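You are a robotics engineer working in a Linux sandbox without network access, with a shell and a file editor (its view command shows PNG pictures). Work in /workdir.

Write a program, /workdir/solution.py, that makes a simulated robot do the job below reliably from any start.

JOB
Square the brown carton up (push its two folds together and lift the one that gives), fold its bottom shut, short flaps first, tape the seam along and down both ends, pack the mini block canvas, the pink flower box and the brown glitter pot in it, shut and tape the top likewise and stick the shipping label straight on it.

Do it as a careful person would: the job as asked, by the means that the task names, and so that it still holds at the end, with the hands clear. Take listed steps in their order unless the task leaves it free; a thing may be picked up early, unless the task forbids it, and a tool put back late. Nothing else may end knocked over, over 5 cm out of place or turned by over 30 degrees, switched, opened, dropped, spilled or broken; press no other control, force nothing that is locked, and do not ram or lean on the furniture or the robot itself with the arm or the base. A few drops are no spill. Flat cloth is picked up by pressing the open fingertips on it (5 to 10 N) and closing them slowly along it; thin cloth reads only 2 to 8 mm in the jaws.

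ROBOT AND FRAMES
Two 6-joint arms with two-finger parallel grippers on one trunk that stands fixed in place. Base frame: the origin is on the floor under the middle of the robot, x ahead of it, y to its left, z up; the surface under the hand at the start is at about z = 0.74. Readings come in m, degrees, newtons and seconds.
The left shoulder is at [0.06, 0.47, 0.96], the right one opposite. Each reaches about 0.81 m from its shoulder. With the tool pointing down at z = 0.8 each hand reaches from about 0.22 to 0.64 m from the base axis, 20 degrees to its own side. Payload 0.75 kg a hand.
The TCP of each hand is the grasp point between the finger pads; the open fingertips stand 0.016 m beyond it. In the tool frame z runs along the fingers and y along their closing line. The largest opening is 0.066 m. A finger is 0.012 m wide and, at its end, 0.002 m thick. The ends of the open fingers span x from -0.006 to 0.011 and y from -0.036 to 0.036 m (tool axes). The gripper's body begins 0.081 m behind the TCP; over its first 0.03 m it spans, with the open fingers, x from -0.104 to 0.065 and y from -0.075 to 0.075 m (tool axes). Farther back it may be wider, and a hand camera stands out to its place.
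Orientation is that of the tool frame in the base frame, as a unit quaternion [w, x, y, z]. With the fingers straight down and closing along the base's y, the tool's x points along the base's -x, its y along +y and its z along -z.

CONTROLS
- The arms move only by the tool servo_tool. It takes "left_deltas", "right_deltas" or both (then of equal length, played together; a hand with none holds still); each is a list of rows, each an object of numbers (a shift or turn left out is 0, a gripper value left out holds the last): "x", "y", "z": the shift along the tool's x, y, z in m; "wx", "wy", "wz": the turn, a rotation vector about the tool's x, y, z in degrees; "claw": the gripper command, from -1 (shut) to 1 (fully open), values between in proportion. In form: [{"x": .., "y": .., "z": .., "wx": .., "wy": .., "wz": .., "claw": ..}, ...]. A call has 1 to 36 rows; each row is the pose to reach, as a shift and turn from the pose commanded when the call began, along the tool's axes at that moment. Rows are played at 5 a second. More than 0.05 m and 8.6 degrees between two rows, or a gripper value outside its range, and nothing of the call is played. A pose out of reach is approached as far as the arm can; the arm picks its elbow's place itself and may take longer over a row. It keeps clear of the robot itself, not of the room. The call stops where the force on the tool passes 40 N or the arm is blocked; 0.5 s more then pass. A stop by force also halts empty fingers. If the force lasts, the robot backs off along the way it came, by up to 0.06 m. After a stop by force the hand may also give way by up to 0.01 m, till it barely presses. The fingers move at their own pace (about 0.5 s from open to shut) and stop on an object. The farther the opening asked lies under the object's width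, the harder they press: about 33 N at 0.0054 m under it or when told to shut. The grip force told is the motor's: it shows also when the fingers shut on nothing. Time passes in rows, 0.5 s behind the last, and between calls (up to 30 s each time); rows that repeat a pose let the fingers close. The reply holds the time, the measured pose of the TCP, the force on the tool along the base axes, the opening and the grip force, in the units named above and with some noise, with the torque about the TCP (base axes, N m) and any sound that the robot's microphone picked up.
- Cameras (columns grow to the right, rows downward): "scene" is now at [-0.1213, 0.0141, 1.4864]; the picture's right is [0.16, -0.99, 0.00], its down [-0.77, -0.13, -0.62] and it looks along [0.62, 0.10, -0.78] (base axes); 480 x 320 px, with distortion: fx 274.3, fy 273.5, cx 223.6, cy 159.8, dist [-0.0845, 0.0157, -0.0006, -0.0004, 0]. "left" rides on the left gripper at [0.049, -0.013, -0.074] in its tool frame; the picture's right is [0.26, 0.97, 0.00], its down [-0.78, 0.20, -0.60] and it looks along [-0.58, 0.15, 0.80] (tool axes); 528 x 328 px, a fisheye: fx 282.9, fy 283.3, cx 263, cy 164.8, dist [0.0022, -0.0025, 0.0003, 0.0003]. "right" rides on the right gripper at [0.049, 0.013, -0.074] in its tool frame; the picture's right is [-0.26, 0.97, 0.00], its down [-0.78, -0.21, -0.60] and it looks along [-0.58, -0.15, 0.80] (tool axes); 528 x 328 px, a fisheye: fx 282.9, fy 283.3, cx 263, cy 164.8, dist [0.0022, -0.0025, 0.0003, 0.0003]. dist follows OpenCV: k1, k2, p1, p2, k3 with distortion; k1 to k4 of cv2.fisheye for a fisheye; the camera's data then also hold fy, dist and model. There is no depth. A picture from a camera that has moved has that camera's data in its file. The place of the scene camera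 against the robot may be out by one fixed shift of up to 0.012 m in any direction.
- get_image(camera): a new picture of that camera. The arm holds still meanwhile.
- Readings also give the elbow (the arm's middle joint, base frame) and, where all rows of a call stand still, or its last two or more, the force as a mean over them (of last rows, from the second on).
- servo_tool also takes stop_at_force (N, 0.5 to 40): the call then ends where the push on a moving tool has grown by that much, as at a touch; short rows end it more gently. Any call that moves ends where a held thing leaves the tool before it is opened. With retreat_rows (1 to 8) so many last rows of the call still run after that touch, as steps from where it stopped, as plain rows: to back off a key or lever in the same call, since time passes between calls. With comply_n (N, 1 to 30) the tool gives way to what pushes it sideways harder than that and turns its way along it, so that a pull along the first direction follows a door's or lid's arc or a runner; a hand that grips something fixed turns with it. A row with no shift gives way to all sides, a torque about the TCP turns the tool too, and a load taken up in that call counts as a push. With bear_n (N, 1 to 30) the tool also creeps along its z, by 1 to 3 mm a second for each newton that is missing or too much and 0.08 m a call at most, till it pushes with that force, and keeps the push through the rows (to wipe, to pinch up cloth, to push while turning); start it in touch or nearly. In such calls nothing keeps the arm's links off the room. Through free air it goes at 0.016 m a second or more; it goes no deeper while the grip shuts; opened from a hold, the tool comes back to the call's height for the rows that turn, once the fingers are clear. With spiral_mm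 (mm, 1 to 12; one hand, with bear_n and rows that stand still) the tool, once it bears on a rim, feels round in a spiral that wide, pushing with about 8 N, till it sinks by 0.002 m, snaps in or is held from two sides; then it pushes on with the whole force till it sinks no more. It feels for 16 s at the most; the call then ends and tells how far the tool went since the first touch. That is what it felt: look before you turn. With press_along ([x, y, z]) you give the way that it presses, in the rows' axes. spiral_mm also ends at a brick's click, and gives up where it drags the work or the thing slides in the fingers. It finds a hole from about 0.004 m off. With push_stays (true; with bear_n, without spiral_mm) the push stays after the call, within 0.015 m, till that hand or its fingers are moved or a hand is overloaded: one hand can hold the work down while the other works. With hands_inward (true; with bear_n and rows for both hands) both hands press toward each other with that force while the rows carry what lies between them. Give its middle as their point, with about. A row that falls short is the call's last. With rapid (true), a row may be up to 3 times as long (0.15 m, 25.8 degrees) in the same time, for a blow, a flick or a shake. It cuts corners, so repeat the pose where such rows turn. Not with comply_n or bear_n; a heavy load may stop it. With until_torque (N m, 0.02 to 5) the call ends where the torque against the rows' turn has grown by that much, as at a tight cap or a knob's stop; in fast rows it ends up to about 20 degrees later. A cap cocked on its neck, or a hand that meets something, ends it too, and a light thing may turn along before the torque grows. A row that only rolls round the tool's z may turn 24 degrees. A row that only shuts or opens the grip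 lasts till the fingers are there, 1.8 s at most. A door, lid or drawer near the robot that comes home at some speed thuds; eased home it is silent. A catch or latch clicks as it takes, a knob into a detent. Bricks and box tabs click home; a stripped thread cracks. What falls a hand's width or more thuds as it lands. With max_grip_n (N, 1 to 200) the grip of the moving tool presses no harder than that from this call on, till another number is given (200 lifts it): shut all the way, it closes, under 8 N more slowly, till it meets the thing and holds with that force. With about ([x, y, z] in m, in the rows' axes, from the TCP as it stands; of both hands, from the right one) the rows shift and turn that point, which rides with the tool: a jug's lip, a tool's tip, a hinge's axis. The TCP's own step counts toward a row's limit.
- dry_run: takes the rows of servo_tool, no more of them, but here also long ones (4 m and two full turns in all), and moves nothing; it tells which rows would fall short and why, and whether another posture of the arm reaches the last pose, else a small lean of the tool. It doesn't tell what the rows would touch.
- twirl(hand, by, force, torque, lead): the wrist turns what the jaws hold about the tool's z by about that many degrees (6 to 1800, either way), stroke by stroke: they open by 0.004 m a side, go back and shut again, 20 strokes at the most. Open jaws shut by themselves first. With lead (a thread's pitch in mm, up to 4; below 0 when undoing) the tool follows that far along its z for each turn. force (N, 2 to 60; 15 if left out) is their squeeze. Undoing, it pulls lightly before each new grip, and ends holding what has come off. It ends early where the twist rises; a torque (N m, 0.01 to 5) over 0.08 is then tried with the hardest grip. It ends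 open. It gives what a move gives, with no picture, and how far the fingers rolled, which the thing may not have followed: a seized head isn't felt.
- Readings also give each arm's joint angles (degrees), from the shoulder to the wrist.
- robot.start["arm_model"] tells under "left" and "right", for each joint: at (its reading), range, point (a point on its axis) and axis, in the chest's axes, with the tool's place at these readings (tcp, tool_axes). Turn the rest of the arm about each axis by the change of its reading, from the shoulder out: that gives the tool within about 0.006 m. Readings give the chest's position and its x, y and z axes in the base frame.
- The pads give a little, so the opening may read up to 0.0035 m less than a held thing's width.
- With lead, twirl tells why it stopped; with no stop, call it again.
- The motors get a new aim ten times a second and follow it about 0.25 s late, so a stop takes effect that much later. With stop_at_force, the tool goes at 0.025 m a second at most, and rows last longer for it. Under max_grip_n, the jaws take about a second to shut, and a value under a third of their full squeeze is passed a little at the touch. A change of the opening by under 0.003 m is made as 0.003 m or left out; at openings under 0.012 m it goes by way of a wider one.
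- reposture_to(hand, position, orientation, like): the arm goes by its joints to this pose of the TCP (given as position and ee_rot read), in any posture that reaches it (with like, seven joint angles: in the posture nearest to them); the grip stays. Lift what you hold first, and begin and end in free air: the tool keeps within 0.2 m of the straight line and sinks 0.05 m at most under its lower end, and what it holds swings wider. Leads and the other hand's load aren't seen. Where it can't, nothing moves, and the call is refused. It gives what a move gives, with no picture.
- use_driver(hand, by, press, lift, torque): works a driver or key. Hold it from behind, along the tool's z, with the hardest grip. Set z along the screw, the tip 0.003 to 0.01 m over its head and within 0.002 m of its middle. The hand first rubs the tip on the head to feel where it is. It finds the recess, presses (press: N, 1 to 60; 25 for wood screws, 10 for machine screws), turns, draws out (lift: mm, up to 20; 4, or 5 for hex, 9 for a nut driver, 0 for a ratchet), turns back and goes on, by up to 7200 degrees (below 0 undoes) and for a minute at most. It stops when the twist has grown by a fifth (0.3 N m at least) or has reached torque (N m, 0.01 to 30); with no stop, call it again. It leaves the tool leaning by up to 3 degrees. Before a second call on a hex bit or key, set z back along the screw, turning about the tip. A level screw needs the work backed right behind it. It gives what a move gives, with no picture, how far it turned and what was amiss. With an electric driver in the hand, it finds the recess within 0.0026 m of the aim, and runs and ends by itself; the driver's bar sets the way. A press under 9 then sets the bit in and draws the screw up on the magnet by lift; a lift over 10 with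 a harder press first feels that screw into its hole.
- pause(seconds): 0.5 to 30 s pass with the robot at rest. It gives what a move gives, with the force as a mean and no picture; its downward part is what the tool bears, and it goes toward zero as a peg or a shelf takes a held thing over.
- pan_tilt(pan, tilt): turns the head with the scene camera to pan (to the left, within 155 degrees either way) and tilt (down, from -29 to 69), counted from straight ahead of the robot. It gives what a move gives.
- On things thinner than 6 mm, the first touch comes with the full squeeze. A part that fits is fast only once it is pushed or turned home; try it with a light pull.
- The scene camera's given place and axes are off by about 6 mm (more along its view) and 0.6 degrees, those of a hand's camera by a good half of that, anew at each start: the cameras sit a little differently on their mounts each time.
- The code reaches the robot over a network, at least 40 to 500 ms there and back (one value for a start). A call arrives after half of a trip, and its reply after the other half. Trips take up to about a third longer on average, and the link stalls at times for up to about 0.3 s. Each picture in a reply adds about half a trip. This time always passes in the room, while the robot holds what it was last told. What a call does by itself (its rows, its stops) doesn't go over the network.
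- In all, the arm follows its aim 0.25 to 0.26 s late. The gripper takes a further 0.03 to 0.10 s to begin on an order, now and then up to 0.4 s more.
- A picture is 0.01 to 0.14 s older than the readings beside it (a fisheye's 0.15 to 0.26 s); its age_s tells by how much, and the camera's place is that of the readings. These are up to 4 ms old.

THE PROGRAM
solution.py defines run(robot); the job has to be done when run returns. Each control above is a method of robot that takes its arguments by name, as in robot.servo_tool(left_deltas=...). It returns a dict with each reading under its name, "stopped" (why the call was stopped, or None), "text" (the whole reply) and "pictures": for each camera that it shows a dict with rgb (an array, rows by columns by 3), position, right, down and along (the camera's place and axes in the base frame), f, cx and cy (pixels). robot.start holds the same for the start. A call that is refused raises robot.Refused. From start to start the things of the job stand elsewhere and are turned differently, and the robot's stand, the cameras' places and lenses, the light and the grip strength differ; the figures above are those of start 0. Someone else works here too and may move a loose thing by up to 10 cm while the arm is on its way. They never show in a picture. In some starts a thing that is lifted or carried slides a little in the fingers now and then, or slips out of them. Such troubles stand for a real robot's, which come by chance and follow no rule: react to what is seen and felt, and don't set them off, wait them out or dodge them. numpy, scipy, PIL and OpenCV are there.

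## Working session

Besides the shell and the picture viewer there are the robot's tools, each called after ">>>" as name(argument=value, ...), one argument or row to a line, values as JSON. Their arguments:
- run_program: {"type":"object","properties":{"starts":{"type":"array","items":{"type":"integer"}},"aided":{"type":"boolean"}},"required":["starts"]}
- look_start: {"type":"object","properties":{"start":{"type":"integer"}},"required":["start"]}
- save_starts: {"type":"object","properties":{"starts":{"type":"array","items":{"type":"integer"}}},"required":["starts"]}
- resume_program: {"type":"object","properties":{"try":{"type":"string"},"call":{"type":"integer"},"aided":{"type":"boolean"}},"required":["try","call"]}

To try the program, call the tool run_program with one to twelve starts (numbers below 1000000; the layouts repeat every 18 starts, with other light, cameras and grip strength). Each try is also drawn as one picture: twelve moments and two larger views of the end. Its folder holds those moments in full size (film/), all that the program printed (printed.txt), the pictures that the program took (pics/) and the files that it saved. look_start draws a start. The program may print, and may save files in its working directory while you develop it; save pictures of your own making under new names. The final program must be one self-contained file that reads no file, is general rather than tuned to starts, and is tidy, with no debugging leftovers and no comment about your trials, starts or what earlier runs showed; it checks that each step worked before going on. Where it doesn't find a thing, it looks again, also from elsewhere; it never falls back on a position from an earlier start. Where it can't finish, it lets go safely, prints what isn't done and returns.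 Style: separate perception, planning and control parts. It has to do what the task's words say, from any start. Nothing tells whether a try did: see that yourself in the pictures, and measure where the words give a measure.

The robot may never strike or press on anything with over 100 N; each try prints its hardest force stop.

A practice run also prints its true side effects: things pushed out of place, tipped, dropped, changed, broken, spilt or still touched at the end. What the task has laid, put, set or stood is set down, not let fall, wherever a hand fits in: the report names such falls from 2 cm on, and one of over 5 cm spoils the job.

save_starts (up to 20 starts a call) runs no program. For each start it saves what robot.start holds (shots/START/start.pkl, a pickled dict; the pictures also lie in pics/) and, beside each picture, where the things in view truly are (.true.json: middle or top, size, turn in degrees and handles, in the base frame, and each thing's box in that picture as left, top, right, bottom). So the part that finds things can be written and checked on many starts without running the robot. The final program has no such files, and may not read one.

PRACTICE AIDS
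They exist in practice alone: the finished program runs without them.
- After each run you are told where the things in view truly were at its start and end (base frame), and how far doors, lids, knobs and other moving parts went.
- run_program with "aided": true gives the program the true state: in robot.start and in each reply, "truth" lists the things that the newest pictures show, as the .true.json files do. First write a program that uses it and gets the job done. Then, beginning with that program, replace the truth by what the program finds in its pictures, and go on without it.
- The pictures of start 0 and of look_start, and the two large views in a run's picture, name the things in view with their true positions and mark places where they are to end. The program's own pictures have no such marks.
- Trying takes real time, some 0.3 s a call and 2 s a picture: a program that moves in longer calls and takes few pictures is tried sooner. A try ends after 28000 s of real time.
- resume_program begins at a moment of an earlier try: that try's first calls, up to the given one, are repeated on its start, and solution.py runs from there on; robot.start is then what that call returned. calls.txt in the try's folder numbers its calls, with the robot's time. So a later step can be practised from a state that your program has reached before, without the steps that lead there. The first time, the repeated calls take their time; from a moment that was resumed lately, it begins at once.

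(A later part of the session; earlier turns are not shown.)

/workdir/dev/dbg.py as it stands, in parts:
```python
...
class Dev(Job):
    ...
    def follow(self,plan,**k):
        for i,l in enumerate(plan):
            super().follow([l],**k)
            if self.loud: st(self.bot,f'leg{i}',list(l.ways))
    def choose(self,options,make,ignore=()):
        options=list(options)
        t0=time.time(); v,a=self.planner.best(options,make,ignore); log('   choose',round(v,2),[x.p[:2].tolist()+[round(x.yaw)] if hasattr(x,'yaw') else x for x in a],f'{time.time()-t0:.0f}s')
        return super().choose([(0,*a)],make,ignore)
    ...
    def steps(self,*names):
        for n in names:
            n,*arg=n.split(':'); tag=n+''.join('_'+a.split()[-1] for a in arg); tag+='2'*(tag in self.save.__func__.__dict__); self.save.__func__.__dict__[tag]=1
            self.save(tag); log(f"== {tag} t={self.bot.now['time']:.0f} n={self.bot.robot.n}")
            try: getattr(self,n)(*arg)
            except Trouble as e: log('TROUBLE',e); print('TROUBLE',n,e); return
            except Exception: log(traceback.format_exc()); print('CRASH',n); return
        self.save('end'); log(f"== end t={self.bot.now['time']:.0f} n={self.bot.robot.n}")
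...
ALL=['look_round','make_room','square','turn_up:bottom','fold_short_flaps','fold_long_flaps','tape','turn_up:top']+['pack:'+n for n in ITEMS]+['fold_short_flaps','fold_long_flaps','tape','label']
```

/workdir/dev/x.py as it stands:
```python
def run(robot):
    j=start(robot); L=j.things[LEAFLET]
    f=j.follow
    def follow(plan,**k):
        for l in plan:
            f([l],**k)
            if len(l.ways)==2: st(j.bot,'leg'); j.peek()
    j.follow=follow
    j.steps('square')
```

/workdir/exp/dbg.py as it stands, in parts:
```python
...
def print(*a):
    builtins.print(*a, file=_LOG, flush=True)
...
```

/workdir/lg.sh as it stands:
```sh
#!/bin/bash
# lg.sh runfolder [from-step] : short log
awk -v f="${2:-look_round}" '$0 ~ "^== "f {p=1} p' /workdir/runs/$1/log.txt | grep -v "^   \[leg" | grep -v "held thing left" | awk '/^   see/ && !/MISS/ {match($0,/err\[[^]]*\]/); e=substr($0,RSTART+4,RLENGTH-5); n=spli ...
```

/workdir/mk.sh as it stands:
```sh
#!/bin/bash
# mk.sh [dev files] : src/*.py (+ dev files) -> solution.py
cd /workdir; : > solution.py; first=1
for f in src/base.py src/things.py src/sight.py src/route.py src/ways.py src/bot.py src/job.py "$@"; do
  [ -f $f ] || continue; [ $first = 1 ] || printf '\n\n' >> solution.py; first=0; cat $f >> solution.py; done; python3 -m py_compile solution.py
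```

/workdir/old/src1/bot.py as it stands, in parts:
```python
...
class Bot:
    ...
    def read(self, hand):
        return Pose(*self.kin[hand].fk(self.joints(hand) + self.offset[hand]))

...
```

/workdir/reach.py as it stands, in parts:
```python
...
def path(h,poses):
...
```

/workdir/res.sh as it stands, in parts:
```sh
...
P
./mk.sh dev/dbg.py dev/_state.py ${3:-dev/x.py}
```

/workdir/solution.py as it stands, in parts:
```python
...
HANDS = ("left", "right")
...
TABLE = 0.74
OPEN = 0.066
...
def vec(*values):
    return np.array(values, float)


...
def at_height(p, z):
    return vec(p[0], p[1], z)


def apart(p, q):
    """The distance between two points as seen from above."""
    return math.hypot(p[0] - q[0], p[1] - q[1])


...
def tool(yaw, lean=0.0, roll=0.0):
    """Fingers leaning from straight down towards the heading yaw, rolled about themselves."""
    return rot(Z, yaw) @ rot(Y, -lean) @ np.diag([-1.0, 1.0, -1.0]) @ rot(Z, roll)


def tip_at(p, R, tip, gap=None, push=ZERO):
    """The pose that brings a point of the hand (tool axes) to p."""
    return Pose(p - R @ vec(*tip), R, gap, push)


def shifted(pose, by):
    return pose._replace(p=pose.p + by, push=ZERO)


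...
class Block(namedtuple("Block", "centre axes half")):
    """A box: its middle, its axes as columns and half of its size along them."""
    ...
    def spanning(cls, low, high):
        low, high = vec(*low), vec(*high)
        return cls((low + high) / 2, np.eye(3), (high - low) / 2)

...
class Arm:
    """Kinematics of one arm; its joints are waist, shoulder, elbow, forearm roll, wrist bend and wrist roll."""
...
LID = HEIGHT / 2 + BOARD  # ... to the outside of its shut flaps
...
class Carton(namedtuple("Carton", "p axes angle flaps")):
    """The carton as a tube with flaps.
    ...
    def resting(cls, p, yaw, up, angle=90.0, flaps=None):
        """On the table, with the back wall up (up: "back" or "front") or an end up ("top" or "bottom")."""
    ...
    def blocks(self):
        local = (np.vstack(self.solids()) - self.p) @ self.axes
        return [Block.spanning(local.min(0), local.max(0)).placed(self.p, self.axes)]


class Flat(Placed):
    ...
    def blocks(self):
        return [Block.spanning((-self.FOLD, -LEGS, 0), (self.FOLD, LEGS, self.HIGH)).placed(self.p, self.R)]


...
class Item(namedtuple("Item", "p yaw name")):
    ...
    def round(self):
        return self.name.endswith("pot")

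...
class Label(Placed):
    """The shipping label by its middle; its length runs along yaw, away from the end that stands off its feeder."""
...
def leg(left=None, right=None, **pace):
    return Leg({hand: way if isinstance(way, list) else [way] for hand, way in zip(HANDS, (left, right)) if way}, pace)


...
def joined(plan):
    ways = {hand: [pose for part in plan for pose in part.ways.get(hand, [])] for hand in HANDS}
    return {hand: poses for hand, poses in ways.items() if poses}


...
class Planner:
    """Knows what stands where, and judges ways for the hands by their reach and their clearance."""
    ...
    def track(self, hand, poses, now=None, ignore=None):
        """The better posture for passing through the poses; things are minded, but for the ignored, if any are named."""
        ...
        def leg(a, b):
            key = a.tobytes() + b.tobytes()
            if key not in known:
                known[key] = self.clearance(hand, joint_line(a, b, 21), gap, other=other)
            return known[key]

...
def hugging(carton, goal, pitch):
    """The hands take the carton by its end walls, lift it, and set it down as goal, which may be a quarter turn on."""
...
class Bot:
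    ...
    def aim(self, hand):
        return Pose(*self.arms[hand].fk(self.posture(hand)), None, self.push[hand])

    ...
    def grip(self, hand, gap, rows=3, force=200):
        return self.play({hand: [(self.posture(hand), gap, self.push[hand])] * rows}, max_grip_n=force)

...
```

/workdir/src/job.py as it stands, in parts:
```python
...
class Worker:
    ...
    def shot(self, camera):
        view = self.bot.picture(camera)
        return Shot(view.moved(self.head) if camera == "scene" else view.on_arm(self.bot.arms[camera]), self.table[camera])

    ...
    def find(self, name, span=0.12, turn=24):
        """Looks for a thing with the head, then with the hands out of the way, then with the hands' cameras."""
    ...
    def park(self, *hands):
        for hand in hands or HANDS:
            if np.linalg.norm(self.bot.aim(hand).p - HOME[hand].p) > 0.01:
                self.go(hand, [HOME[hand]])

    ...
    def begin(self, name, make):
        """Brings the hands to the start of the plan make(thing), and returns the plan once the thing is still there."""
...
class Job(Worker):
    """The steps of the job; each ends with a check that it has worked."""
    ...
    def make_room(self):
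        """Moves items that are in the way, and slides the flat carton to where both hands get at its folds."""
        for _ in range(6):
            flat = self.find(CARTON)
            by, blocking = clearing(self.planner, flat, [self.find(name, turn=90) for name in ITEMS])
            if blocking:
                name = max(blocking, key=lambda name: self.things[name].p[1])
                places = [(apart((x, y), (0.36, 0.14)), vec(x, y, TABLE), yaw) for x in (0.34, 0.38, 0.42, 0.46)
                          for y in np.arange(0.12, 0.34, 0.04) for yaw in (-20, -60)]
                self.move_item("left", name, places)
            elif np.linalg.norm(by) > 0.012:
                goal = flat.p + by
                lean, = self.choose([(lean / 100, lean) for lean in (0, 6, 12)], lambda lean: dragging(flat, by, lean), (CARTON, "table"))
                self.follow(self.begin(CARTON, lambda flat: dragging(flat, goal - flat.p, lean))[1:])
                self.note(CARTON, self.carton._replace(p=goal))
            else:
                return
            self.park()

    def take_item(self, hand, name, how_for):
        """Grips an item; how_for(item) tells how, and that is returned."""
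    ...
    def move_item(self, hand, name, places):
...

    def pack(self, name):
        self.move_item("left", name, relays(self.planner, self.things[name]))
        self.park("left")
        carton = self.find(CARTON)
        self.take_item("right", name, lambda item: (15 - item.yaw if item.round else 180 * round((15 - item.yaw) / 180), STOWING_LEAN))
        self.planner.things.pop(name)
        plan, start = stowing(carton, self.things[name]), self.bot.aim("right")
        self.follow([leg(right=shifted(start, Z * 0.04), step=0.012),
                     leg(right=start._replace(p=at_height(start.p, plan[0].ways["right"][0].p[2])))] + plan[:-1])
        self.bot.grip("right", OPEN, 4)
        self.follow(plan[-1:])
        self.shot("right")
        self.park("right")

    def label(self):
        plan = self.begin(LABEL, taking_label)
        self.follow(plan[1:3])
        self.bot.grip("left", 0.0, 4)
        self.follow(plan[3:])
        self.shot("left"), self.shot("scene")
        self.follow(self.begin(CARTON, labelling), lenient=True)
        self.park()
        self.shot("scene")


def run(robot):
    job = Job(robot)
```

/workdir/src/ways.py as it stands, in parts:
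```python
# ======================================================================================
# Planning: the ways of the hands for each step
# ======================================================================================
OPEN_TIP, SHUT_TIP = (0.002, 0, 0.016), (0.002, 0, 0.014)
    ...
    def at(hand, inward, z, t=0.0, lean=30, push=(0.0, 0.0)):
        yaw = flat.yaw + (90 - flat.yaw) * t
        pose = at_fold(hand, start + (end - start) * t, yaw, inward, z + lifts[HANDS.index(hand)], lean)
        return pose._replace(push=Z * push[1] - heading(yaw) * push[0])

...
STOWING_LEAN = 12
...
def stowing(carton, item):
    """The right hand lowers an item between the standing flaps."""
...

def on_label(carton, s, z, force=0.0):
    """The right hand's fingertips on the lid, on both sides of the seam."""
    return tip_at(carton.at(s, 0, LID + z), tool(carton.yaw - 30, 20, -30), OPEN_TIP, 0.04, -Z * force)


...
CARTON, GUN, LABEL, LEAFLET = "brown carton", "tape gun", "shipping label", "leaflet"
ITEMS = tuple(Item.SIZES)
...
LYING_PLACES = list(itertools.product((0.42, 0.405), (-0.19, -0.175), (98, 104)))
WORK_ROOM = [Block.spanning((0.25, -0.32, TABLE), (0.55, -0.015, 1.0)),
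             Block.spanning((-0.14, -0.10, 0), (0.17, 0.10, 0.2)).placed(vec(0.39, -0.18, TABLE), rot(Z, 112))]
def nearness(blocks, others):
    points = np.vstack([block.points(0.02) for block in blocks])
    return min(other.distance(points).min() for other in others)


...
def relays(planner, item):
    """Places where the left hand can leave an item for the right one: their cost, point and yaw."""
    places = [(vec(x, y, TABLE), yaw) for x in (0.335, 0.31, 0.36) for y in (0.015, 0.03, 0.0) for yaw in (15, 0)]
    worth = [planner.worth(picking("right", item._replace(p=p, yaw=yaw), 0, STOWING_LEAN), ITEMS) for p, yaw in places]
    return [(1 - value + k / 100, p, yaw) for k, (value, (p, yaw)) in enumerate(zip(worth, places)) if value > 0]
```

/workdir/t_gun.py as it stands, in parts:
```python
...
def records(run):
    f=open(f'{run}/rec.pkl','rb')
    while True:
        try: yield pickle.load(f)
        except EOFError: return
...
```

View /workdir/v/a.png

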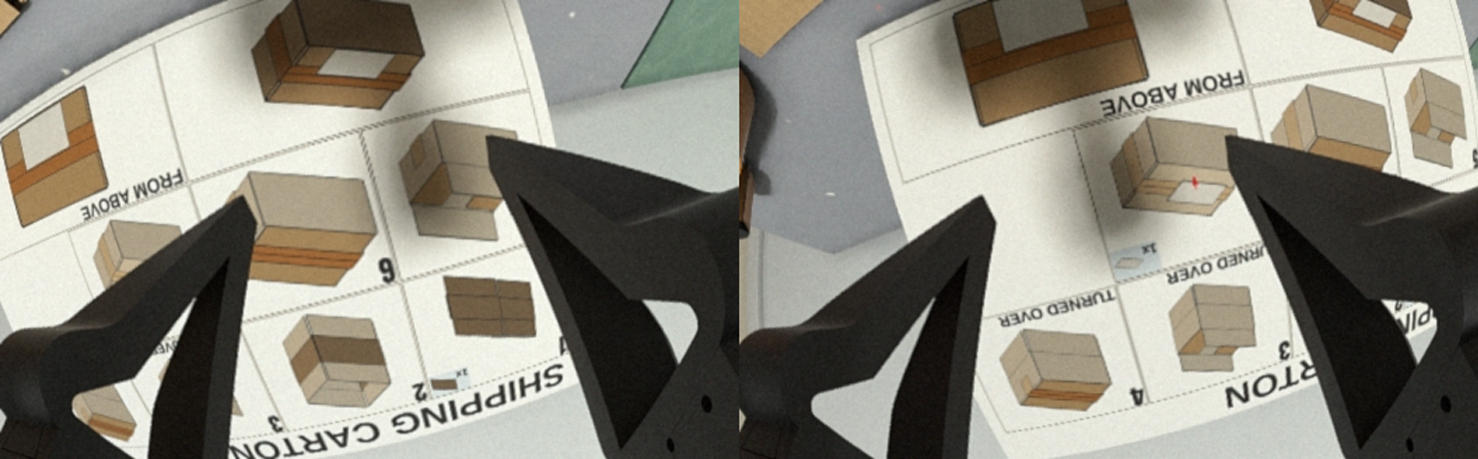

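```bash
cd /workdir && python3 - <<'P'
import re
w=open('src/ways.py').read()
a=w.index('def on_label('); b=w.index('# ======================================================================================\n# Planning: where the work')
w=w[:a]+'''def label_on(carton, side):
    """The label in its place: lengthwise on the far long flap (side 1) or the near one."""
    return Label(carton.at(0, side * 0.03, LID), carton.yaw)


def labelling(label):
    """The left hand lays the label down, far end first; the right hand holds it while the left one lets go, and wipes it on."""
    def laying(s, z, lean, gap=None):
        return tip_at(label.at((s, 0, z)), tool(label.yaw + 180, lean, 90), SHUT_TIP, gap)

    def above(s, z, force=0.0):
        return tip_at(label.at((s, 0, z)), tool(label.yaw - 30, 26, -30), OPEN_TIP, 0.04, -Z * force)

    def wipe(start, end):
        return [above(start, 0.02), above(start, 0.004), above(start, -0.001, 6), above(end, -0.001, 6)]

    return [leg(laying(0.05, 0.11, 70), above(-0.1, 0.1)),
            leg(left=[laying(0.033, 0.07, 70), laying(0.033, 0.055, 70), laying(0.038, 0.04, 70), laying(0.042, 0.025, 68),
                      laying(0.044, 0.012, 65)], step=0.008, hold=1),
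            leg(right=above(-0.045, 0.05)), leg(right=wipe(-0.04, -0.04), step=0.008, hold=1),
            leg(left=[laying(0.044, 0.012, 65, 0.012)] * 3 + [laying(0.075, 0.012, 65), laying(0.12, 0.06, 65)], step=0.008),
            leg(left=laying(0.2, 0.12, 65)),
            leg(right=[above(-0.04, 0.02)] + wipe(-0.02, 0.055) + [above(0.055, 0.02)] + wipe(-0.02, -0.055), step=0.008),
            leg(right=[above(-0.055, 0.02), above(-0.055, 0.1)])]


'''+w[b:]
w=w.replace('''WORK_ROOM = [''','''OUT_OF_THE_WAY = [(apart((x, y), (0.36, 0.14)), vec(x, y, TABLE), yaw) for x in (0.34, 0.38, 0.42, 0.46)
                  for y in np.arange(0.12, 0.34, 0.04) for yaw in (-20, -60)]
RELAY_ROOM = [Block.spanning((0.28, -0.04, TABLE), (0.40, 0.07, 1.0))]
WORK_ROOM = [''')
open('src/ways.py','w').write(w)

j=open('src/job.py').read()
j=j.replace('''                name = max(blocking, key=lambda name: self.things[name].p[1])
                places = [(apart((x, y), (0.36, 0.14)), vec(x, y, TABLE), yaw) for x in (0.34, 0.38, 0.42, 0.46)
                          for y in np.arange(0.12, 0.34, 0.04) for yaw in (-20, -60)]
                self.move_item("left", name, places)
''','''                self.move_item("left", max(blocking, key=lambda name: self.things[name].p[1]), OUT_OF_THE_WAY)
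''')
a=j.index('    def pack(self, name):')
j=j[:a]+'''    def pack(self, name):
        for other in ITEMS:
            if other != name and other in self.planner.things and nearness(self.find(other, turn=90).blocks(), RELAY_ROOM) < 0:
                self.move_item("left", other, OUT_OF_THE_WAY)
        self.move_item("left", name, relays(self.planner, self.things[name]))
        self.park("left")
        carton = self.find(CARTON)
        self.take_item("right", name, lambda item: (15 - item.yaw if item.round else 180 * round((15 - item.yaw) / 180), STOWING_LEAN))
        self.planner.things.pop(name)
        plan, start = stowing(carton, self.things[name]), self.bot.aim("right")
        self.follow([leg(right=shifted(start, Z * 0.04), step=0.012),
                     leg(right=start._replace(p=at_height(start.p, plan[0].ways["right"][0].p[2])))] + plan[:-1])
        self.bot.grip("right", OPEN, 4)
        self.follow(plan[-1:])
        self.shot("right")
        self.park("right")

    def label(self):
        plan = self.begin(LABEL, taking_label)
        self.follow(plan[1:3])
        self.bot.grip("left", 0.0, 4)
        self.follow(plan[3:])
        self.shot("left"), self.shot("scene")
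        carton = self.find(CARTON)
        side, = self.choose([(0, -1), (0.1, 1)], lambda side: labelling(label_on(carton, side)), (CARTON,))
        self.follow(self.begin(CARTON, lambda carton: labelling(label_on(carton, side))), lenient=True)
        self.park()
        self.shot("scene")


def run(robot):
    job = Job(robot)
'''
open('src/job.py','w').write(j)
open('dev/x.py','w').write('''def run(robot):
    j=start(robot); j.steps(*ALL)
''')
P
./mk.sh dev/dbg.py dev/x.py && python3 - <<'P'
import importlib.util,sys,os
os.chdir('/tmp'); sys.path.insert(0,'/workdir')
from solution import *
pl=Planner({h:Arm(h) for h in HANDS})
for x,y,yaw in ((.385,-.195,112),(.4,-.21,109),(.378,-.182,113),(.4,-.18,105)):
    c=Carton.resting(vec(x,y,0),yaw,'top',90,{(e,k):90 for e in (1,-1) for k in ('short','long')})
    print(x,y,yaw,[[round(pl.track(h,p).margin) for h,p in joined(labelling(label_on(c,s))).items()] for s in (-1,0,1)])
P
```

```text
0.385 -0.195 112 [[25, 41], [25, 41], [24, 42]]
0.4 -0.21 109 [[22, 41], [21, 41], [20, 42]]
0.378 -0.182 113 [[27, 41], [27, 41], [27, 42]]
0.4 -0.18 105 [[26, 41], [25, 41], [23, 42]]
```

>>> run_program(
  starts=[0,1,2],
  aided=true,
)

```text
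start 0: the program ran to its end; ended at 498 s after 261 calls; force stops 0; side effects: none; picture: runs/080_start0/film.png
truly, at the start (base frame, m): brown carton middle [0.422, -0.118, 0.742], turned -86.0 degrees; mini block canvas middle [0.333, 0.07, 0.757], turned -72.0 degrees; brown carton inside top [0.373, -0.122, 0.823], turned -86.0 degrees; pink flower box middle [0.364, 0.203, 0.757], turned -141.0 degrees; brown glitter pot middle [0.497, 0.037, 0.76], turned -92.0 degrees; shipping label middle [0.49, 0.184, 0.815], turned -94.0 degrees; label feeder middle [0.516, 0.182, 0.777], turned -94.0 degrees; brown carton back bottom flap middle [0.339, -0.285, 0.751], turned to 0.0 degrees (shut 90.0, open 0.0); brown carton left bottom flap middle [0.328, -0.095, 0.748], turned to 0.0 degrees (shut 90.0, open 0.0); brown carton back wall middle [0.435, -0.278, 0.751], turned to 178.0 degrees (shut 90.0, open 0.0); brown carton left wall middle [0.42, -0.088, 0.748], turned to 2.0 degrees (shut 90.0, open 0.0); brown carton front bottom flap middle [0.326, -0.125, 0.742], turned to 0.0 degrees (shut 90.0, open 0.0); brown carton back top flap middle [0.531, -0.27, 0.751], turned to 0.0 degrees (shut 90.0, open 0.0); brown carton left top flap middle [0.512, -0.081, 0.748], turned to 0.0 degrees (shut 90.0, open 0.0); brown carton front top flap middle [0.518, -0.111, 0.742], turned to 0.0 degrees (shut 90.0, open 0.0); carton leaflet middle [0.728, -0.132, 0.873], turned -94.0 degrees
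truly, at the end (base frame, m): brown carton middle [0.326, -0.221, 0.876], turned -63.0 degrees; mini block canvas middle [0.387, 0.317, 0.757], turned 70.0 degrees; brown carton inside top [0.399, -0.185, 0.926], turned -63.0 degrees; pink flower box middle [0.364, 0.203, 0.757], turned -141.0 degrees; brown glitter pot middle [0.497, 0.037, 0.76], turned -92.0 degrees; shipping label middle [0.49, 0.184, 0.815], turned -94.0 degrees; brown carton right wall middle [0.451, -0.287, 0.876], turned to 87.6 degrees (shut 90.0, open 0.0); brown carton right bottom flap middle [0.434, -0.251, 0.923], turned to 98.1 degrees (shut 90.0, open 0.0); brown carton front bottom flap middle [0.362, -0.203, 0.932], turned to 90.5 degrees (shut 90.0, open 0.0); label feeder middle [0.516, 0.182, 0.777], turned -94.0 degrees; brown carton right top flap middle [0.45, -0.287, 0.784], turned to 0.0 degrees (shut 90.0, open 0.0); red tape gun middle [0.534, -0.504, 0.769], turned -5.0 degrees; brown carton back bottom flap middle [0.438, -0.172, 0.932], turned to 90.5 degrees (shut 90.0, open 0.0); brown carton front top flap middle [0.326, -0.221, 0.78], turned to 0.5 degrees (shut 90.0, open 0.0); brown carton left bottom flap middle [0.367, -0.124, 0.921], turned to 99.6 degrees (shut 90.0, open 0.0); brown carton left wall middle [0.35, -0.088, 0.876], turned to 87.6 degrees (shut 90.0, open 0.0)
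truly, parts that move: brown carton back bottom flap turns from 90 (shut) to 0 (open) degrees: 0 at the start, 0 to 90.7 on the way, 90.5 at the end; brown carton left bottom flap turns from 90 (shut) to 0 (open) degrees: 0 at the start, 0 to 164.4 on the way, 99.6 at the end; brown carton back wall turns from 90 (shut) to 0 (open) degrees: 178 at the start, 45 to 178 on the way, 92.4 at the end; brown carton left wall turns from 90 (shut) to 0 (open) degrees: 2 at the start, 2 to 135 on the way, 87.6 at the end; brown carton front bottom flap turns from 90 (shut) to 0 (open) degrees: 0 at the start, 0 to 90.6 on the way, 90.5 at the end; brown carton back top flap turns from 90 (shut) to 0 (open) degrees: 0 at the start, -0.2 to 10 on the way, 0.5 at the end; brown carton left top flap turns from 90 (shut) to 0 (open) degrees: 0 at the start, 0 to 0 on the way, -0 at the end; brown carton front top flap turns from 90 (shut) to 0 (open) degrees: 0 at the start, -2.8 to 0.9 on the way, 0.5 at the end
TROUBLE turn_up a hand was stopped (a row fell short)

start 1: the program ran to its end; ended at 204 s after 132 calls; force stops 0; side effects: none; picture: runs/080_start1/film.png
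truly, at the start (base frame, m): brown carton middle [0.413, -0.122, 0.742], turned -94.0 degrees; mini block canvas middle [0.299, 0.066, 0.757], turned -100.0 degrees; brown carton inside top [0.364, -0.119, 0.823], turned -94.0 degrees; pink flower box middle [0.326, 0.215, 0.757], turned 162.0 degrees; brown glitter pot middle [0.41, 0.093, 0.76], turned -62.0 degrees; shipping label middle [0.556, 0.093, 0.815], turned -69.0 degrees; brown carton left bottom flap middle [0.323, -0.086, 0.748], turned to 0.0 degrees (shut 90.0, open 0.0); brown carton front bottom flap middle [0.317, -0.116, 0.742], turned to 0.0 degrees (shut 90.0, open 0.0); brown carton left wall middle [0.415, -0.092, 0.748], turned to 2.0 degrees (shut 90.0, open 0.0); label feeder middle [0.58, 0.102, 0.777], turned -69.0 degrees; brown carton back bottom flap middle [0.306, -0.275, 0.751], turned to 0.0 degrees (shut 90.0, open 0.0); brown carton back wall middle [0.402, -0.282, 0.751], turned to 178.0 degrees (shut 90.0, open 0.0); brown carton left top flap middle [0.507, -0.099, 0.748], turned to 0.0 degrees (shut 90.0, open 0.0); brown carton front top flap middle [0.509, -0.129, 0.742], turned to 0.0 degrees (shut 90.0, open 0.0); brown carton back top flap middle [0.498, -0.288, 0.751], turned to 0.0 degrees (shut 90.0, open 0.0); carton leaflet middle [0.667, -0.206, 0.873], turned -90.0 degrees
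truly, at the end (base frame, m): brown carton middle [0.414, -0.246, 0.742], turned -104.0 degrees; mini block canvas middle [0.457, 0.24, 0.757], turned -110.0 degrees; pink flower box middle [0.326, 0.215, 0.757], turned 162.0 degrees; brown glitter pot middle [0.416, 0.162, 0.76], turned -83.0 degrees; shipping label middle [0.556, 0.093, 0.815], turned -69.0 degrees; brown carton right wall middle [0.38, -0.381, 0.818], turned to 69.7 degrees (shut 90.0, open 0.0); brown carton right bottom flap middle [0.29, -0.358, 0.818], turned to -0.0 degrees (shut 90.0, open 0.0); brown carton back wall middle [0.401, -0.299, 0.896], turned to 110.3 degrees (shut 90.0, open 0.0); brown carton back bottom flap middle [0.307, -0.275, 0.896], turned to 0.1 degrees (shut 90.0, open 0.0); brown carton right top flap middle [0.469, -0.403, 0.818], turned to -0.0 degrees (shut 90.0, open 0.0); red tape gun middle [0.406, -0.531, 0.769], turned 13.0 degrees; brown carton back top flap middle [0.494, -0.323, 0.896], turned to 0.1 degrees (shut 90.0, open 0.0); brown carton front bottom flap middle [0.321, -0.222, 0.742], turned to 0.7 degrees (shut 90.0, open 0.0); brown carton front top flap middle [0.508, -0.269, 0.742], turned to 0.0 degrees (shut 90.0, open 0.0); brown carton left wall middle [0.435, -0.164, 0.819], turned to 69.7 degrees (shut 90.0, open 0.0); brown carton left bottom flap middle [0.346, -0.141, 0.819], turned to -0.0 degrees (shut 90.0, open 0.0)
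truly, parts that move: brown carton left bottom flap turns from 90 (shut) to 0 (open) degrees: 0 at the start, 0 to 0 on the way, -0 at the end; brown carton front bottom flap turns from 90 (shut) to 0 (open) degrees: 0 at the start, 0 to 0.9 on the way, 0.7 at the end; brown carton left wall turns from 90 (shut) to 0 (open) degrees: 2 at the start, 2 to 135 on the way, 69.7 at the end; brown carton back bottom flap turns from 90 (shut) to 0 (open) degrees: 0 at the start, 0 to 0.1 on the way, 0.1 at the end; brown carton back wall turns from 90 (shut) to 0 (open) degrees: 178 at the start, 45 to 178 on the way, 110.3 at the end; brown carton left top flap turns from 90 (shut) to 0 (open) degrees: 0 at the start, 0 to 0 on the way, 0 at the end; brown carton front top flap turns from 90 (shut) to 0 (open) degrees: 0 at the start, 0 to 0.7 on the way, 0 at the end; brown carton back top flap turns from 90 (shut) to 0 (open) degrees: 0 at the start, 0 to 0.1 on the way, 0.1 at the end
TROUBLE turn_up the hands have no room or no reach for it

start 2: the program ran to its end; ended at 401 s after 223 calls; force stops 0; side effects: order carton back bottom is still touched; tape gun is still touched; picture: runs/080_start2/film.png
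truly, at the start (base frame, m): brown carton middle [0.442, -0.074, 0.742], turned -91.0 degrees; mini block canvas middle [0.443, 0.182, 0.757], turned -56.0 degrees; brown carton inside top [0.392, -0.073, 0.823], turned -91.0 degrees; pink flower box middle [0.431, 0.28, 0.757], turned 92.0 degrees; brown glitter pot middle [0.541, 0.116, 0.76], turned 159.0 degrees; shipping label middle [0.549, 0.256, 0.815], turned -94.0 degrees; brown carton left bottom flap middle [0.35, -0.042, 0.748], turned to 0.0 degrees (shut 90.0, open 0.0); brown carton front bottom flap middle [0.346, -0.072, 0.742], turned to 0.0 degrees (shut 90.0, open 0.0); brown carton left wall middle [0.442, -0.044, 0.748], turned to 2.0 degrees (shut 90.0, open 0.0); brown carton back bottom flap middle [0.342, -0.232, 0.751], turned to 0.0 degrees (shut 90.0, open 0.0); brown carton back wall middle [0.439, -0.234, 0.751], turned to 178.0 degrees (shut 90.0, open 0.0); brown carton left top flap middle [0.535, -0.046, 0.748], turned to 0.0 degrees (shut 90.0, open 0.0); brown carton front top flap middle [0.538, -0.076, 0.742], turned to 0.0 degrees (shut 90.0, open 0.0); brown carton back top flap middle [0.535, -0.236, 0.751], turned to 0.0 degrees (shut 90.0, open 0.0); label feeder middle [0.575, 0.254, 0.777], turned -94.0 degrees; carton leaflet middle [0.715, -0.061, 0.873], turned -95.0 degrees
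truly, at the end (base frame, m): brown carton middle [0.309, -0.232, 0.876], turned -63.0 degrees; mini block canvas middle [0.443, 0.182, 0.757], turned -56.0 degrees; brown carton inside top [0.381, -0.195, 0.926], turned -63.0 degrees; pink flower box middle [0.431, 0.28, 0.757], turned 92.0 degrees; brown glitter pot middle [0.541, 0.116, 0.76], turned 159.0 degrees; shipping label middle [0.549, 0.256, 0.815], turned -94.0 degrees; red tape gun middle [0.307, -0.059, 1.024], turned -65.0 degrees; brown carton left bottom flap middle [0.349, -0.135, 0.922], turned to 98.4 degrees (shut 90.0, open 0.0); brown carton back bottom flap middle [0.421, -0.182, 0.932], turned to 90.5 degrees (shut 90.0, open 0.0); brown carton back wall middle [0.457, -0.163, 0.876], turned to 92.4 degrees (shut 90.0, open 0.0); brown carton left wall middle [0.332, -0.098, 0.876], turned to 87.6 degrees (shut 90.0, open 0.0); brown carton front bottom flap middle [0.345, -0.213, 0.932], turned to 90.5 degrees (shut 90.0, open 0.0); brown carton left top flap middle [0.332, -0.098, 0.784], turned to -0.0 degrees (shut 90.0, open 0.0); brown carton back top flap middle [0.456, -0.163, 0.78], turned to 1.0 degrees (shut 90.0, open 0.0); brown carton front top flap middle [0.31, -0.232, 0.78], turned to 1.5 degrees (shut 90.0, open 0.0); carton leaflet middle [0.715, -0.061, 0.873], turned -95.0 degrees
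truly, parts that move: brown carton left bottom flap turns from 90 (shut) to 0 (open) degrees: 0 at the start, 0 to 166 on the way, 98.4 at the end; brown carton front bottom flap turns from 90 (shut) to 0 (open) degrees: 0 at the start, 0 to 90.8 on the way, 90.5 at the end; brown carton left wall turns from 90 (shut) to 0 (open) degrees: 2 at the start, 2 to 135 on the way, 87.6 at the end; brown carton back bottom flap turns from 90 (shut) to 0 (open) degrees: 0 at the start, 0 to 90.9 on the way, 90.5 at the end; brown carton back wall turns from 90 (shut) to 0 (open) degrees: 178 at the start, 45 to 178 on the way, 92.4 at the end; brown carton left top flap turns from 90 (shut) to 0 (open) degrees: 0 at the start, 0 to 0 on the way, -0 at the end; brown carton front top flap turns from 90 (shut) to 0 (open) degrees: 0 at the start, 0 to 1.8 on the way, 1.5 at the end; brown carton back top flap turns from 90 (shut) to 0 (open) degrees: 0 at the start, 0 to 6.2 on the way, 1 at the end
TROUBLE tape the tape is not cut
```

```bash
cd /workdir && ./lg.sh 080_start0 square 190 | tail -42; echo ------; ./lg.sh 080_start1 square 190; echo ------; ./lg.sh 080_start2 tape 190
```

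```text
== square t=122 n=71
   choose 0.07 [0, array([ 0.4 , -0.06,  0.74])] 0s
   sure 0.35  bw=148 lw=32 rw=32
   see n=104 carton [ 0.403 -0.172] 89 s0.85 err[-1.  7. -0.] -0 tilt2 bw=98 lw=82 rw=82
== turn_up_bottom t=177 n=104
   see n=105 carton [ 0.403 -0.172] 89 s0.85 err[-0.  7. -0.] -0 tilt2 bw=98 lw=82 rw=82
   choose 0.68 [[0.385, -0.18, 105], 16] 2s
   see n=106 carton [ 0.403 -0.172] 89 s0.85 err[-0.  7. -0.] -1 tilt2 bw=98 lw=82 rw=82
   see n=111 carton [ 0.403 -0.172] 89 s0.84 err[-0.  6.  0.] -0 tilt2 bw=98 lw=82 rw=82
   recognised n=123 bottom [ 0.388 -0.181] 105 err[-1.  4. -1.] 0 tilt0 bw=92 rw=88
== fold_short_flaps t=219 n=123
== fold_long_flaps t=285 n=155
   sure 0.53  bBf=48 fBf=46 lBf=100 lw=91 rBf=98 rw=91
== tape t=308 n=167
   choose 1.0 [[0.4, -0.18, 115], 10] 0s
   recognised n=186 bottom [ 0.399 -0.184] 117 err[-2.  3. -1.] 1 tilt0 bBf=48 fBf=46 lBf=100 lw=88 rBf=98 rw=88
   gun slip [-3.  0.  0.] true lean 1 [ 1. -4. -2.]
   roll [-0.15  -0.053 76.   ] -> [-147.    5.  -47.] [-1.  1.  0.] 
   gun slip [1. 0. 0.] true lean 1 [ 0.  3. -2.]
   roll [-0.126 -0.053 76.     6.   ] -> [-123.    2.  -53.] [ 5. -6. -6.] 
   roll [-0.05   0.012 68.     2.    -7.   ] -> [-43.  -1.  11.] [-3. -7.  1.]  rip, rip, rip, rip rip
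   roll [ 0.085  0.012 50.     2.    -6.   ] -> [95. -1. 10.] [ -1. -12.  -1.]  rip, rip, rip, rip
   gun slip [-3.  0. -1.] true lean 0 [ 3.  4. -4.]
   roll [ 0.135 -0.008 30.   ] -> [135.  -2.  -6.] [ -1. -20.  -5.]  rip
   roll [ 0.126 -0.064 28.    -4.5   -1.   ] -> [125.  -5. -61.] [-1.  6.  0.]  rip, rip
   roll [ 0.126 -0.064 36.    -4.5  ] -> [122.  -4. -60.] [-1. 21. -8.] 
   roll [ 0.126 -0.064 42.    -4.5  ] -> [121.  -3. -61.] [ 0. 22. -6.] 
   roll [ 0.126 -0.064 48.    -4.5  ] -> [120.  -4. -58.] [ 0. 23. -6.]  snap
   roll [-0.12  0.06 65.  ] -> [-118.    2.   60.] [8. 8. 2.] 
   gun slip [-2.  0. -0.] true lean 2 [ 3. -5. -1.]
   choose 1.0 [0.14, 0.06] 0s
   choose 1.0 [0.14, 0.06] 0s
   tape [70 64 62 63 63 64 63 62 62 63 62] [78 76 56 41 41 42 39 42 39  3 -1 -2] [81 77 58 58 56 56 55 56  7 -1  0  0]
== turn_up_top t=466 n=243
   choose -0.26 [[0.42, -0.19, 98], 16] 1s
   !! call 249 STOP short
   !! call 250 STOP short
   !! call 253 STOP short
   !! call 258 STOP short
   recognised n=261 bottom [ 0.4   -0.185] 117 err[ 0.  1. -1.] 1 tilt0 bBf=90 fBf=90 lBf=100 lw=88 rBf=98 rw=88
TROUBLE a hand was stopped (a row fell short)
------
== square t=152 n=99
   choose 1.0 [0.035, array([ 0.4 , -0.06,  0.74])] 0s
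   sure 0.34  bw=149 lw=31 rw=31
   see n=131 carton [ 0.409 -0.255] 74 s0.70 err[ 2. 18.  0.] -2 tilt9 bw=110 lw=70 rw=70
== turn_up_bottom t=204 n=131
   see n=132 carton [ 0.409 -0.255] 74 s0.69 err[ 2. 18.  0.] -1 tilt9 bw=110 lw=70 rw=70
   choose -0.76 [[0.385, -0.195, 115], 10] 1s
TROUBLE the hands have no room or no reach for it
------
== tape t=297 n=169
   choose 1.0 [[0.385, -0.195, 115], 10] 0s
   recognised n=188 bottom [ 0.384 -0.2  ] 117 err[ 1. -3. -1.] 1 tilt0 bBf=47 bw=92 fBf=46 lBf=98 rBf=100 rw=88
   gun slip [1. 0. 0.] true lean -0 [ 3.  2. -0.]
   roll [-0.15  -0.053 76.   ] -> [-149.    4.  -48.] [-0.  1.  0.] 
   gun slip [ 6.  0. -1.] true lean 1 [ 3. -3. -0.]
   roll [-0.126 -0.053 76.     6.   ] -> [-117.    4.  -51.] [-1. -8. -7.] 
   roll [-0.05   0.012 68.     2.    -7.   ] -> [-46.   0.  10.] [-3. -8. -1.]  rip, rip, rip rip
   roll [ 0.085  0.012 50.     2.    -6.   ] -> [93. -1.  8.] [ -1. -11.  -1.]  rip, rip, rip, rip
   gun slip [6. 0. 1.] true lean -0 [ 3. -2.  1.]
   roll [ 0.135 -0.008 30.   ] -> [134.  -1.  -7.] [  1. -18.  -6.]  rip
   roll [ 0.126 -0.064 28.    -4.5   -1.   ] -> [118.  -4. -61.] [-2.  5. -1.]  rip
   roll [ 0.126 -0.064 36.    -4.5  ] -> [114.  -3. -60.] [-1. 22. -8.] 
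   roll [ 0.126 -0.064 42.    -4.5  ] -> [112.  -3. -59.] [-1. 21. -6.] 
   roll [ 0.126 -0.064 48.    -4.5  ] -> [112.  -2. -56.] [-1. 20. -5.] 
   roll [ 0.126 -0.064 54.    -4.5  ] -> [117.  -1. -55.] [-1. 19. -2.] 
   roll [ 0.126 -0.064 60.    -4.5  ] -> [122.  -2. -53.] [-2. 20. -0.] 
TROUBLE the tape is not cut
```

```bash
cd /workdir && ls runs/080_start2/film runs/080_start1/film; python3 - <<'P'
import cv2,numpy as np
a=cv2.imread('runs/080_start2/film.png'); print(a.shape)
h=a.shape[0]
cv2.imwrite('v/a.png',a[int(h*0.55):])
P
```

```text
runs/080_start1/film:
00_0s.png
01_21s.png
02_61s.png
03_93s.png
04_97s.png
05_118s.png
06_128s.png
07_140s.png
08_152s.png
09_168s.png
10_194s.png
11_204s.png

runs/080_start2/film:
00_0s.png
01_58s.png
02_93s.png
03_130s.png
04_193s.png
05_228s.png
06_271s.png
07_298s.png
08_329s.png
09_347s.png
10_378s.png
11_401s.png
(1000, 1280, 3)
```

View /workdir/v/a.png

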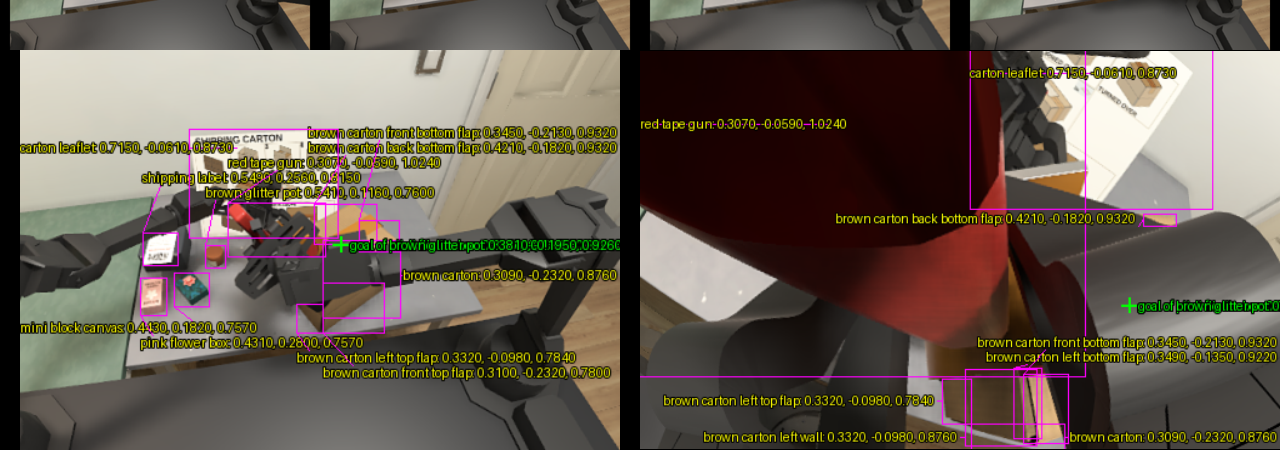

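```bash
cd /workdir && python3 - <<'P'
import cv2,numpy as np,pickle
ims=[cv2.imread(f'runs/080_start1/film/{n}.png') for n in ('09_168s','10_194s','11_204s')]
print(ims[0].shape)
cv2.imwrite('v/a.png',np.hstack([cv2.resize(i[60:260,100:400],None,fx=1.6,fy=1.6) for i in ims]))
from t_gun import records
n=0
for name,k,o in records('080_start1'):
    if name in('note','start'): continue
    n+=1
    if n>=118 and name=='servo_tool': print(n,round(o['time']),np.round(o['left_position'],3),np.round(o['left_ft_force']),np.round(o['right_position'],3),np.round(o['right_ft_force']),o['right_finger_gap'])
P
```

```text
(400, 640, 3)Traceback (most recent call last):
  File "<stdin>", line 7, in <module>
  File "/workdir/t_gun.py", line 3, in records
    f=open(f'{run}/rec.pkl','rb')
FileNotFoundError: [Errno 2] No such file or directory: '080_start1/rec.pkl'
```

View /workdir/v/a.png

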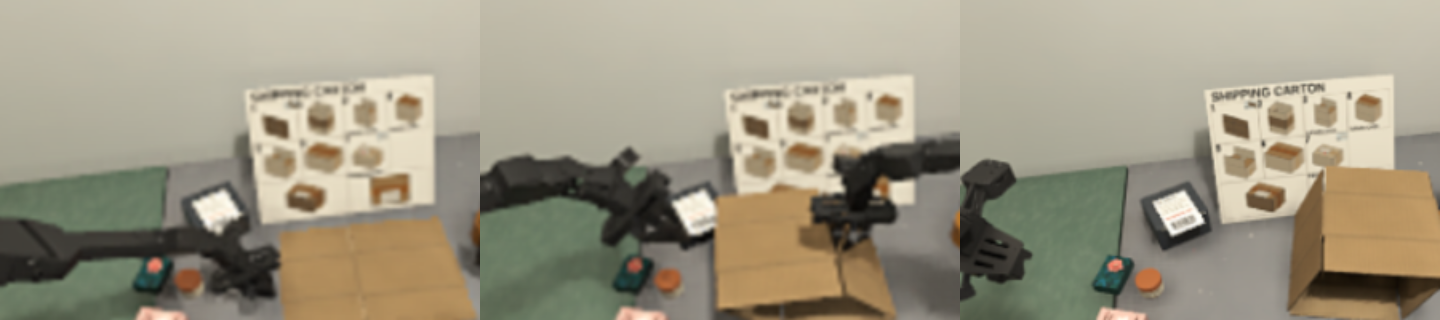

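```bash
cd /workdir && sed -n 1,12p t_gun.py | cut -c1-200; python3 - <<'P'
import numpy as np
from t_gun import records
for run,lo,hi in (('runs/080_start1',119,131),('runs/080_start0',92,104)):
  n=0
  for name,k,o in records(run):
    if name in('note','start'): continue
    n+=1
    if lo<=n<=hi and name=='servo_tool': print(n,round(o['time']),np.round(o['left_position'],3),np.round(o['left_ft_force']),np.round(o['right_position'],3),np.round(o['right_ft_force']),o['right_finger_gap'],[l for l in o['text'].splitlines() if l.startswith('heard')])
P
```

```text
from t_cal import *
def records(run):
    f=open(f'{run}/rec.pkl','rb')
    while True:
        try: yield pickle.load(f)
        except EOFError: return
def state(run):
    S=pickle.load(open(sorted(glob.glob(f'{run}/state_*.pkl'),key=lambda p:pickle.load(open(p,'rb'))['n'])[-1],'rb'))
    return S['vars']['table'],S['vars']['head'],{h:Arm(h,e) for h,e in S['arms'].items()}
def stream(run):
    """yields ('shot',cam,Shot,truth,n) and ('note',...)"""
    table,head,arms=state(run); now={}; n=0
119 176 [ 0.374 -0.004  0.756] [-8. 11.  6.] [ 0.342 -0.417  0.76 ] [ -2. -10.   8.] 0.016 []
120 180 [ 0.376 -0.005  0.756] [-8. 32.  6.] [ 0.341 -0.405  0.789] [  5. -21.  -6.] 0.0133 []
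121 182 [ 0.374 -0.004  0.755] [ 16.  -2. -22.] [ 0.344 -0.386  0.836] [ -1. -17.   1.] 0.014 []
123 186 [ 0.377 -0.042  0.766] [ 0. 11.  5.] [ 0.364 -0.28   0.91 ] [ -7. -10.  15.] 0.016 []
124 188 [ 0.373 -0.045  0.766] [1. 7. 2.] [ 0.367 -0.272  0.904] [-3. -5.  8.] 0.016 []
125 191 [0.363 0.098 0.964] [ 8. -8. -2.] [ 0.366 -0.269  0.902] [-5. -4.  3.] 0.016 []
126 194 [0.362 0.098 0.964] [ 9. -8. -3.] [ 0.373 -0.178  0.87 ] [-10. -13.  21.] 0.0152 []
127 198 [0.362 0.098 0.964] [ 9. -8. -3.] [ 0.36  -0.294  0.94 ] [ 1.  2. -8.] 0.016 []
128 199 [0.362 0.098 0.964] [ 9. -7. -3.] [ 0.36  -0.365  0.966] [ 3.  1. -6.] 0.016 []
129 202 [0.296 0.304 0.998] [ 6. -5.  3.] [ 0.36  -0.366  0.966] [ 3.  0. -4.] 0.016 []
130 204 [0.296 0.304 0.998] [ 7. -5.  3.] [ 0.315 -0.501  1.018] [ 7. -1.  3.] 0.016 []
92 149 [0.43  0.008 0.767] [-10.  11.   7.] [ 0.446 -0.409  0.76 ] [ 2. -4. -4.] 0.0148 []
93 152 [0.434 0.007 0.768] [-9. 26.  4.] [ 0.442 -0.404  0.789] [  8. -20.  -4.] 0.0129 []
94 155 [0.431 0.008 0.767] [ 24.  -6. -21.] [ 0.442 -0.382  0.839] [  6. -20.   5.] 0.0137 []
96 159 [ 0.431 -0.038  0.777] [3. 8. 3.] [ 0.406 -0.283  0.912] [-8. -8. 16.] 0.0156 []
97 160 [ 0.428 -0.041  0.777] [3. 6. 2.] [ 0.409 -0.276  0.905] [-4. -4.  6.] 0.0152 []
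98 164 [0.413 0.1   0.978] [10. -8. -3.] [ 0.409 -0.275  0.904] [-4. -2.  4.] 0.0152 []
99 167 [0.412 0.101 0.977] [10. -8. -2.] [ 0.413 -0.181  0.873] [-11. -11.  20.] 0.0148 []
100 171 [0.412 0.101 0.977] [11. -7. -2.] [ 0.406 -0.3    0.944] [ 2.  0. -6.] 0.0152 []
101 172 [0.412 0.101 0.977] [10. -7. -1.] [ 0.408 -0.369  0.968] [ 0.  0. -7.] 0.0152 []
102 175 [0.294 0.295 1.005] [ 8. -4.  1.] [ 0.408 -0.369  0.968] [ 1.  1. -6.] 0.0152 []
103 177 [0.294 0.295 1.005] [ 7. -4.  1.] [ 0.326 -0.5    1.022] [7. 0. 4.] 0.0152 []
```

```bash
cd /workdir && cat > t_hug.py <<'P'
import os,sys; os.chdir('/tmp'); sys.path.insert(0,'/workdir')
from solution import *
pl=Planner({h:Arm(h) for h in HANDS})
shut={(1,'short'):0,(1,'long'):0,(-1,'short'):95,(-1,'long'):90}
opn={k:0 for k in shut}
def lim(h,poses):
    t=pl.track(h,poses); J=np.array(t.joints); a=Arm(h)
    m=np.minimum(J-a.LOW,a.HIGH-J); i,k=np.unravel_index(m.argmin(),m.shape)
    return f'{t.margin:.0f} j{k} {J[i,k]:.0f} @{i/len(J):.2f}'
if __name__=='__main__':
  for up,nx,fl,yaws,gy in (('back','bottom',opn,(80,90,100),(105,112)),('bottom','front',shut,(100,108,117),(90,98,104)),('front','top',shut,(90,98,104),(105,112))):
    for yaw in yaws:
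        c=Carton.resting(vec(.4,-.185,0),yaw,up,90,fl)
        for g in gy:
            goal=Carton.resting(vec(.42 if nx=='front' else .385,-.19,0),g,nx,90,fl)
            print(up,yaw,g,'| L',lim('left',joined(hugging(c,goal,10))['left']),'| R',*[lim('right',joined(hugging(c,goal,p))['right'])+' |' for p in (10,16)])
P
python3 t_hug.py
```

```text
back 80 105 | L 12 j1 58 @0.10 | R 7 j4 -98 @0.97 | 10 j4 -95 @0.97 |
back 80 112 | L 12 j1 58 @0.10 | R 1 j4 -104 @0.97 | 5 j4 -100 @0.97 |
back 90 105 | L 18 j1 52 @0.10 | R 7 j4 -98 @0.97 | 10 j4 -95 @0.97 |
back 90 112 | L 18 j1 52 @0.10 | R 1 j4 -104 @0.97 | 5 j4 -100 @0.97 |
back 100 105 | L 21 j1 49 @0.13 | R 7 j4 -98 @0.97 | 10 j4 -95 @0.97 |
back 100 112 | L 21 j1 49 @0.10 | R 1 j4 -104 @0.97 | 5 j4 -100 @0.97 |
bottom 100 90 | L 17 j1 53 @0.87 | R 9 j4 -96 @0.00 | 11 j4 -94 @0.00 |
bottom 100 98 | L 21 j1 49 @0.83 | R 9 j4 -96 @0.00 | 11 j4 -94 @0.00 |
bottom 100 104 | L 23 j1 47 @0.83 | R 7 j4 -98 @0.97 | 11 j4 -94 @0.97 |
bottom 108 90 | L 17 j1 53 @0.87 | R 4 j4 -101 @0.00 | 7 j4 -98 @0.00 |
bottom 108 98 | L 21 j1 49 @0.87 | R 4 j4 -101 @0.00 | 7 j4 -98 @0.00 |
bottom 108 104 | L 23 j1 47 @0.83 | R 4 j4 -101 @0.00 | 7 j4 -98 @0.00 |
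bottom 117 90 | L 17 j1 53 @0.87 | R -2 j4 -107 @0.00 | 2 j4 -103 @0.00 |
bottom 117 98 | L 21 j1 49 @0.87 | R -2 j4 -107 @0.00 | 2 j4 -103 @0.00 |
bottom 117 104 | L 23 j1 47 @0.87 | R -2 j4 -107 @0.00 | 2 j4 -103 @0.00 |
front 90 105 | L 20 j1 50 @0.10 | R 8 j4 -97 @0.97 | 13 j4 -92 @0.97 |
front 90 112 | L 20 j1 50 @0.10 | R 3 j4 -102 @0.97 | 7 j4 -98 @0.97 |
front 98 105 | L 21 j1 49 @0.83 | R 8 j4 -97 @0.97 | 13 j4 -92 @0.00 |
front 98 112 | L 21 j1 49 @0.10 | R 3 j4 -102 @0.97 | 7 j4 -98 @0.97 |
front 104 105 | L 21 j1 49 @0.83 | R 7 j4 -98 @0.00 | 10 j4 -95 @0.00 |
front 104 112 | L 22 j1 48 @0.13 | R 3 j4 -102 @0.97 | 7 j4 -98 @0.97 |
```

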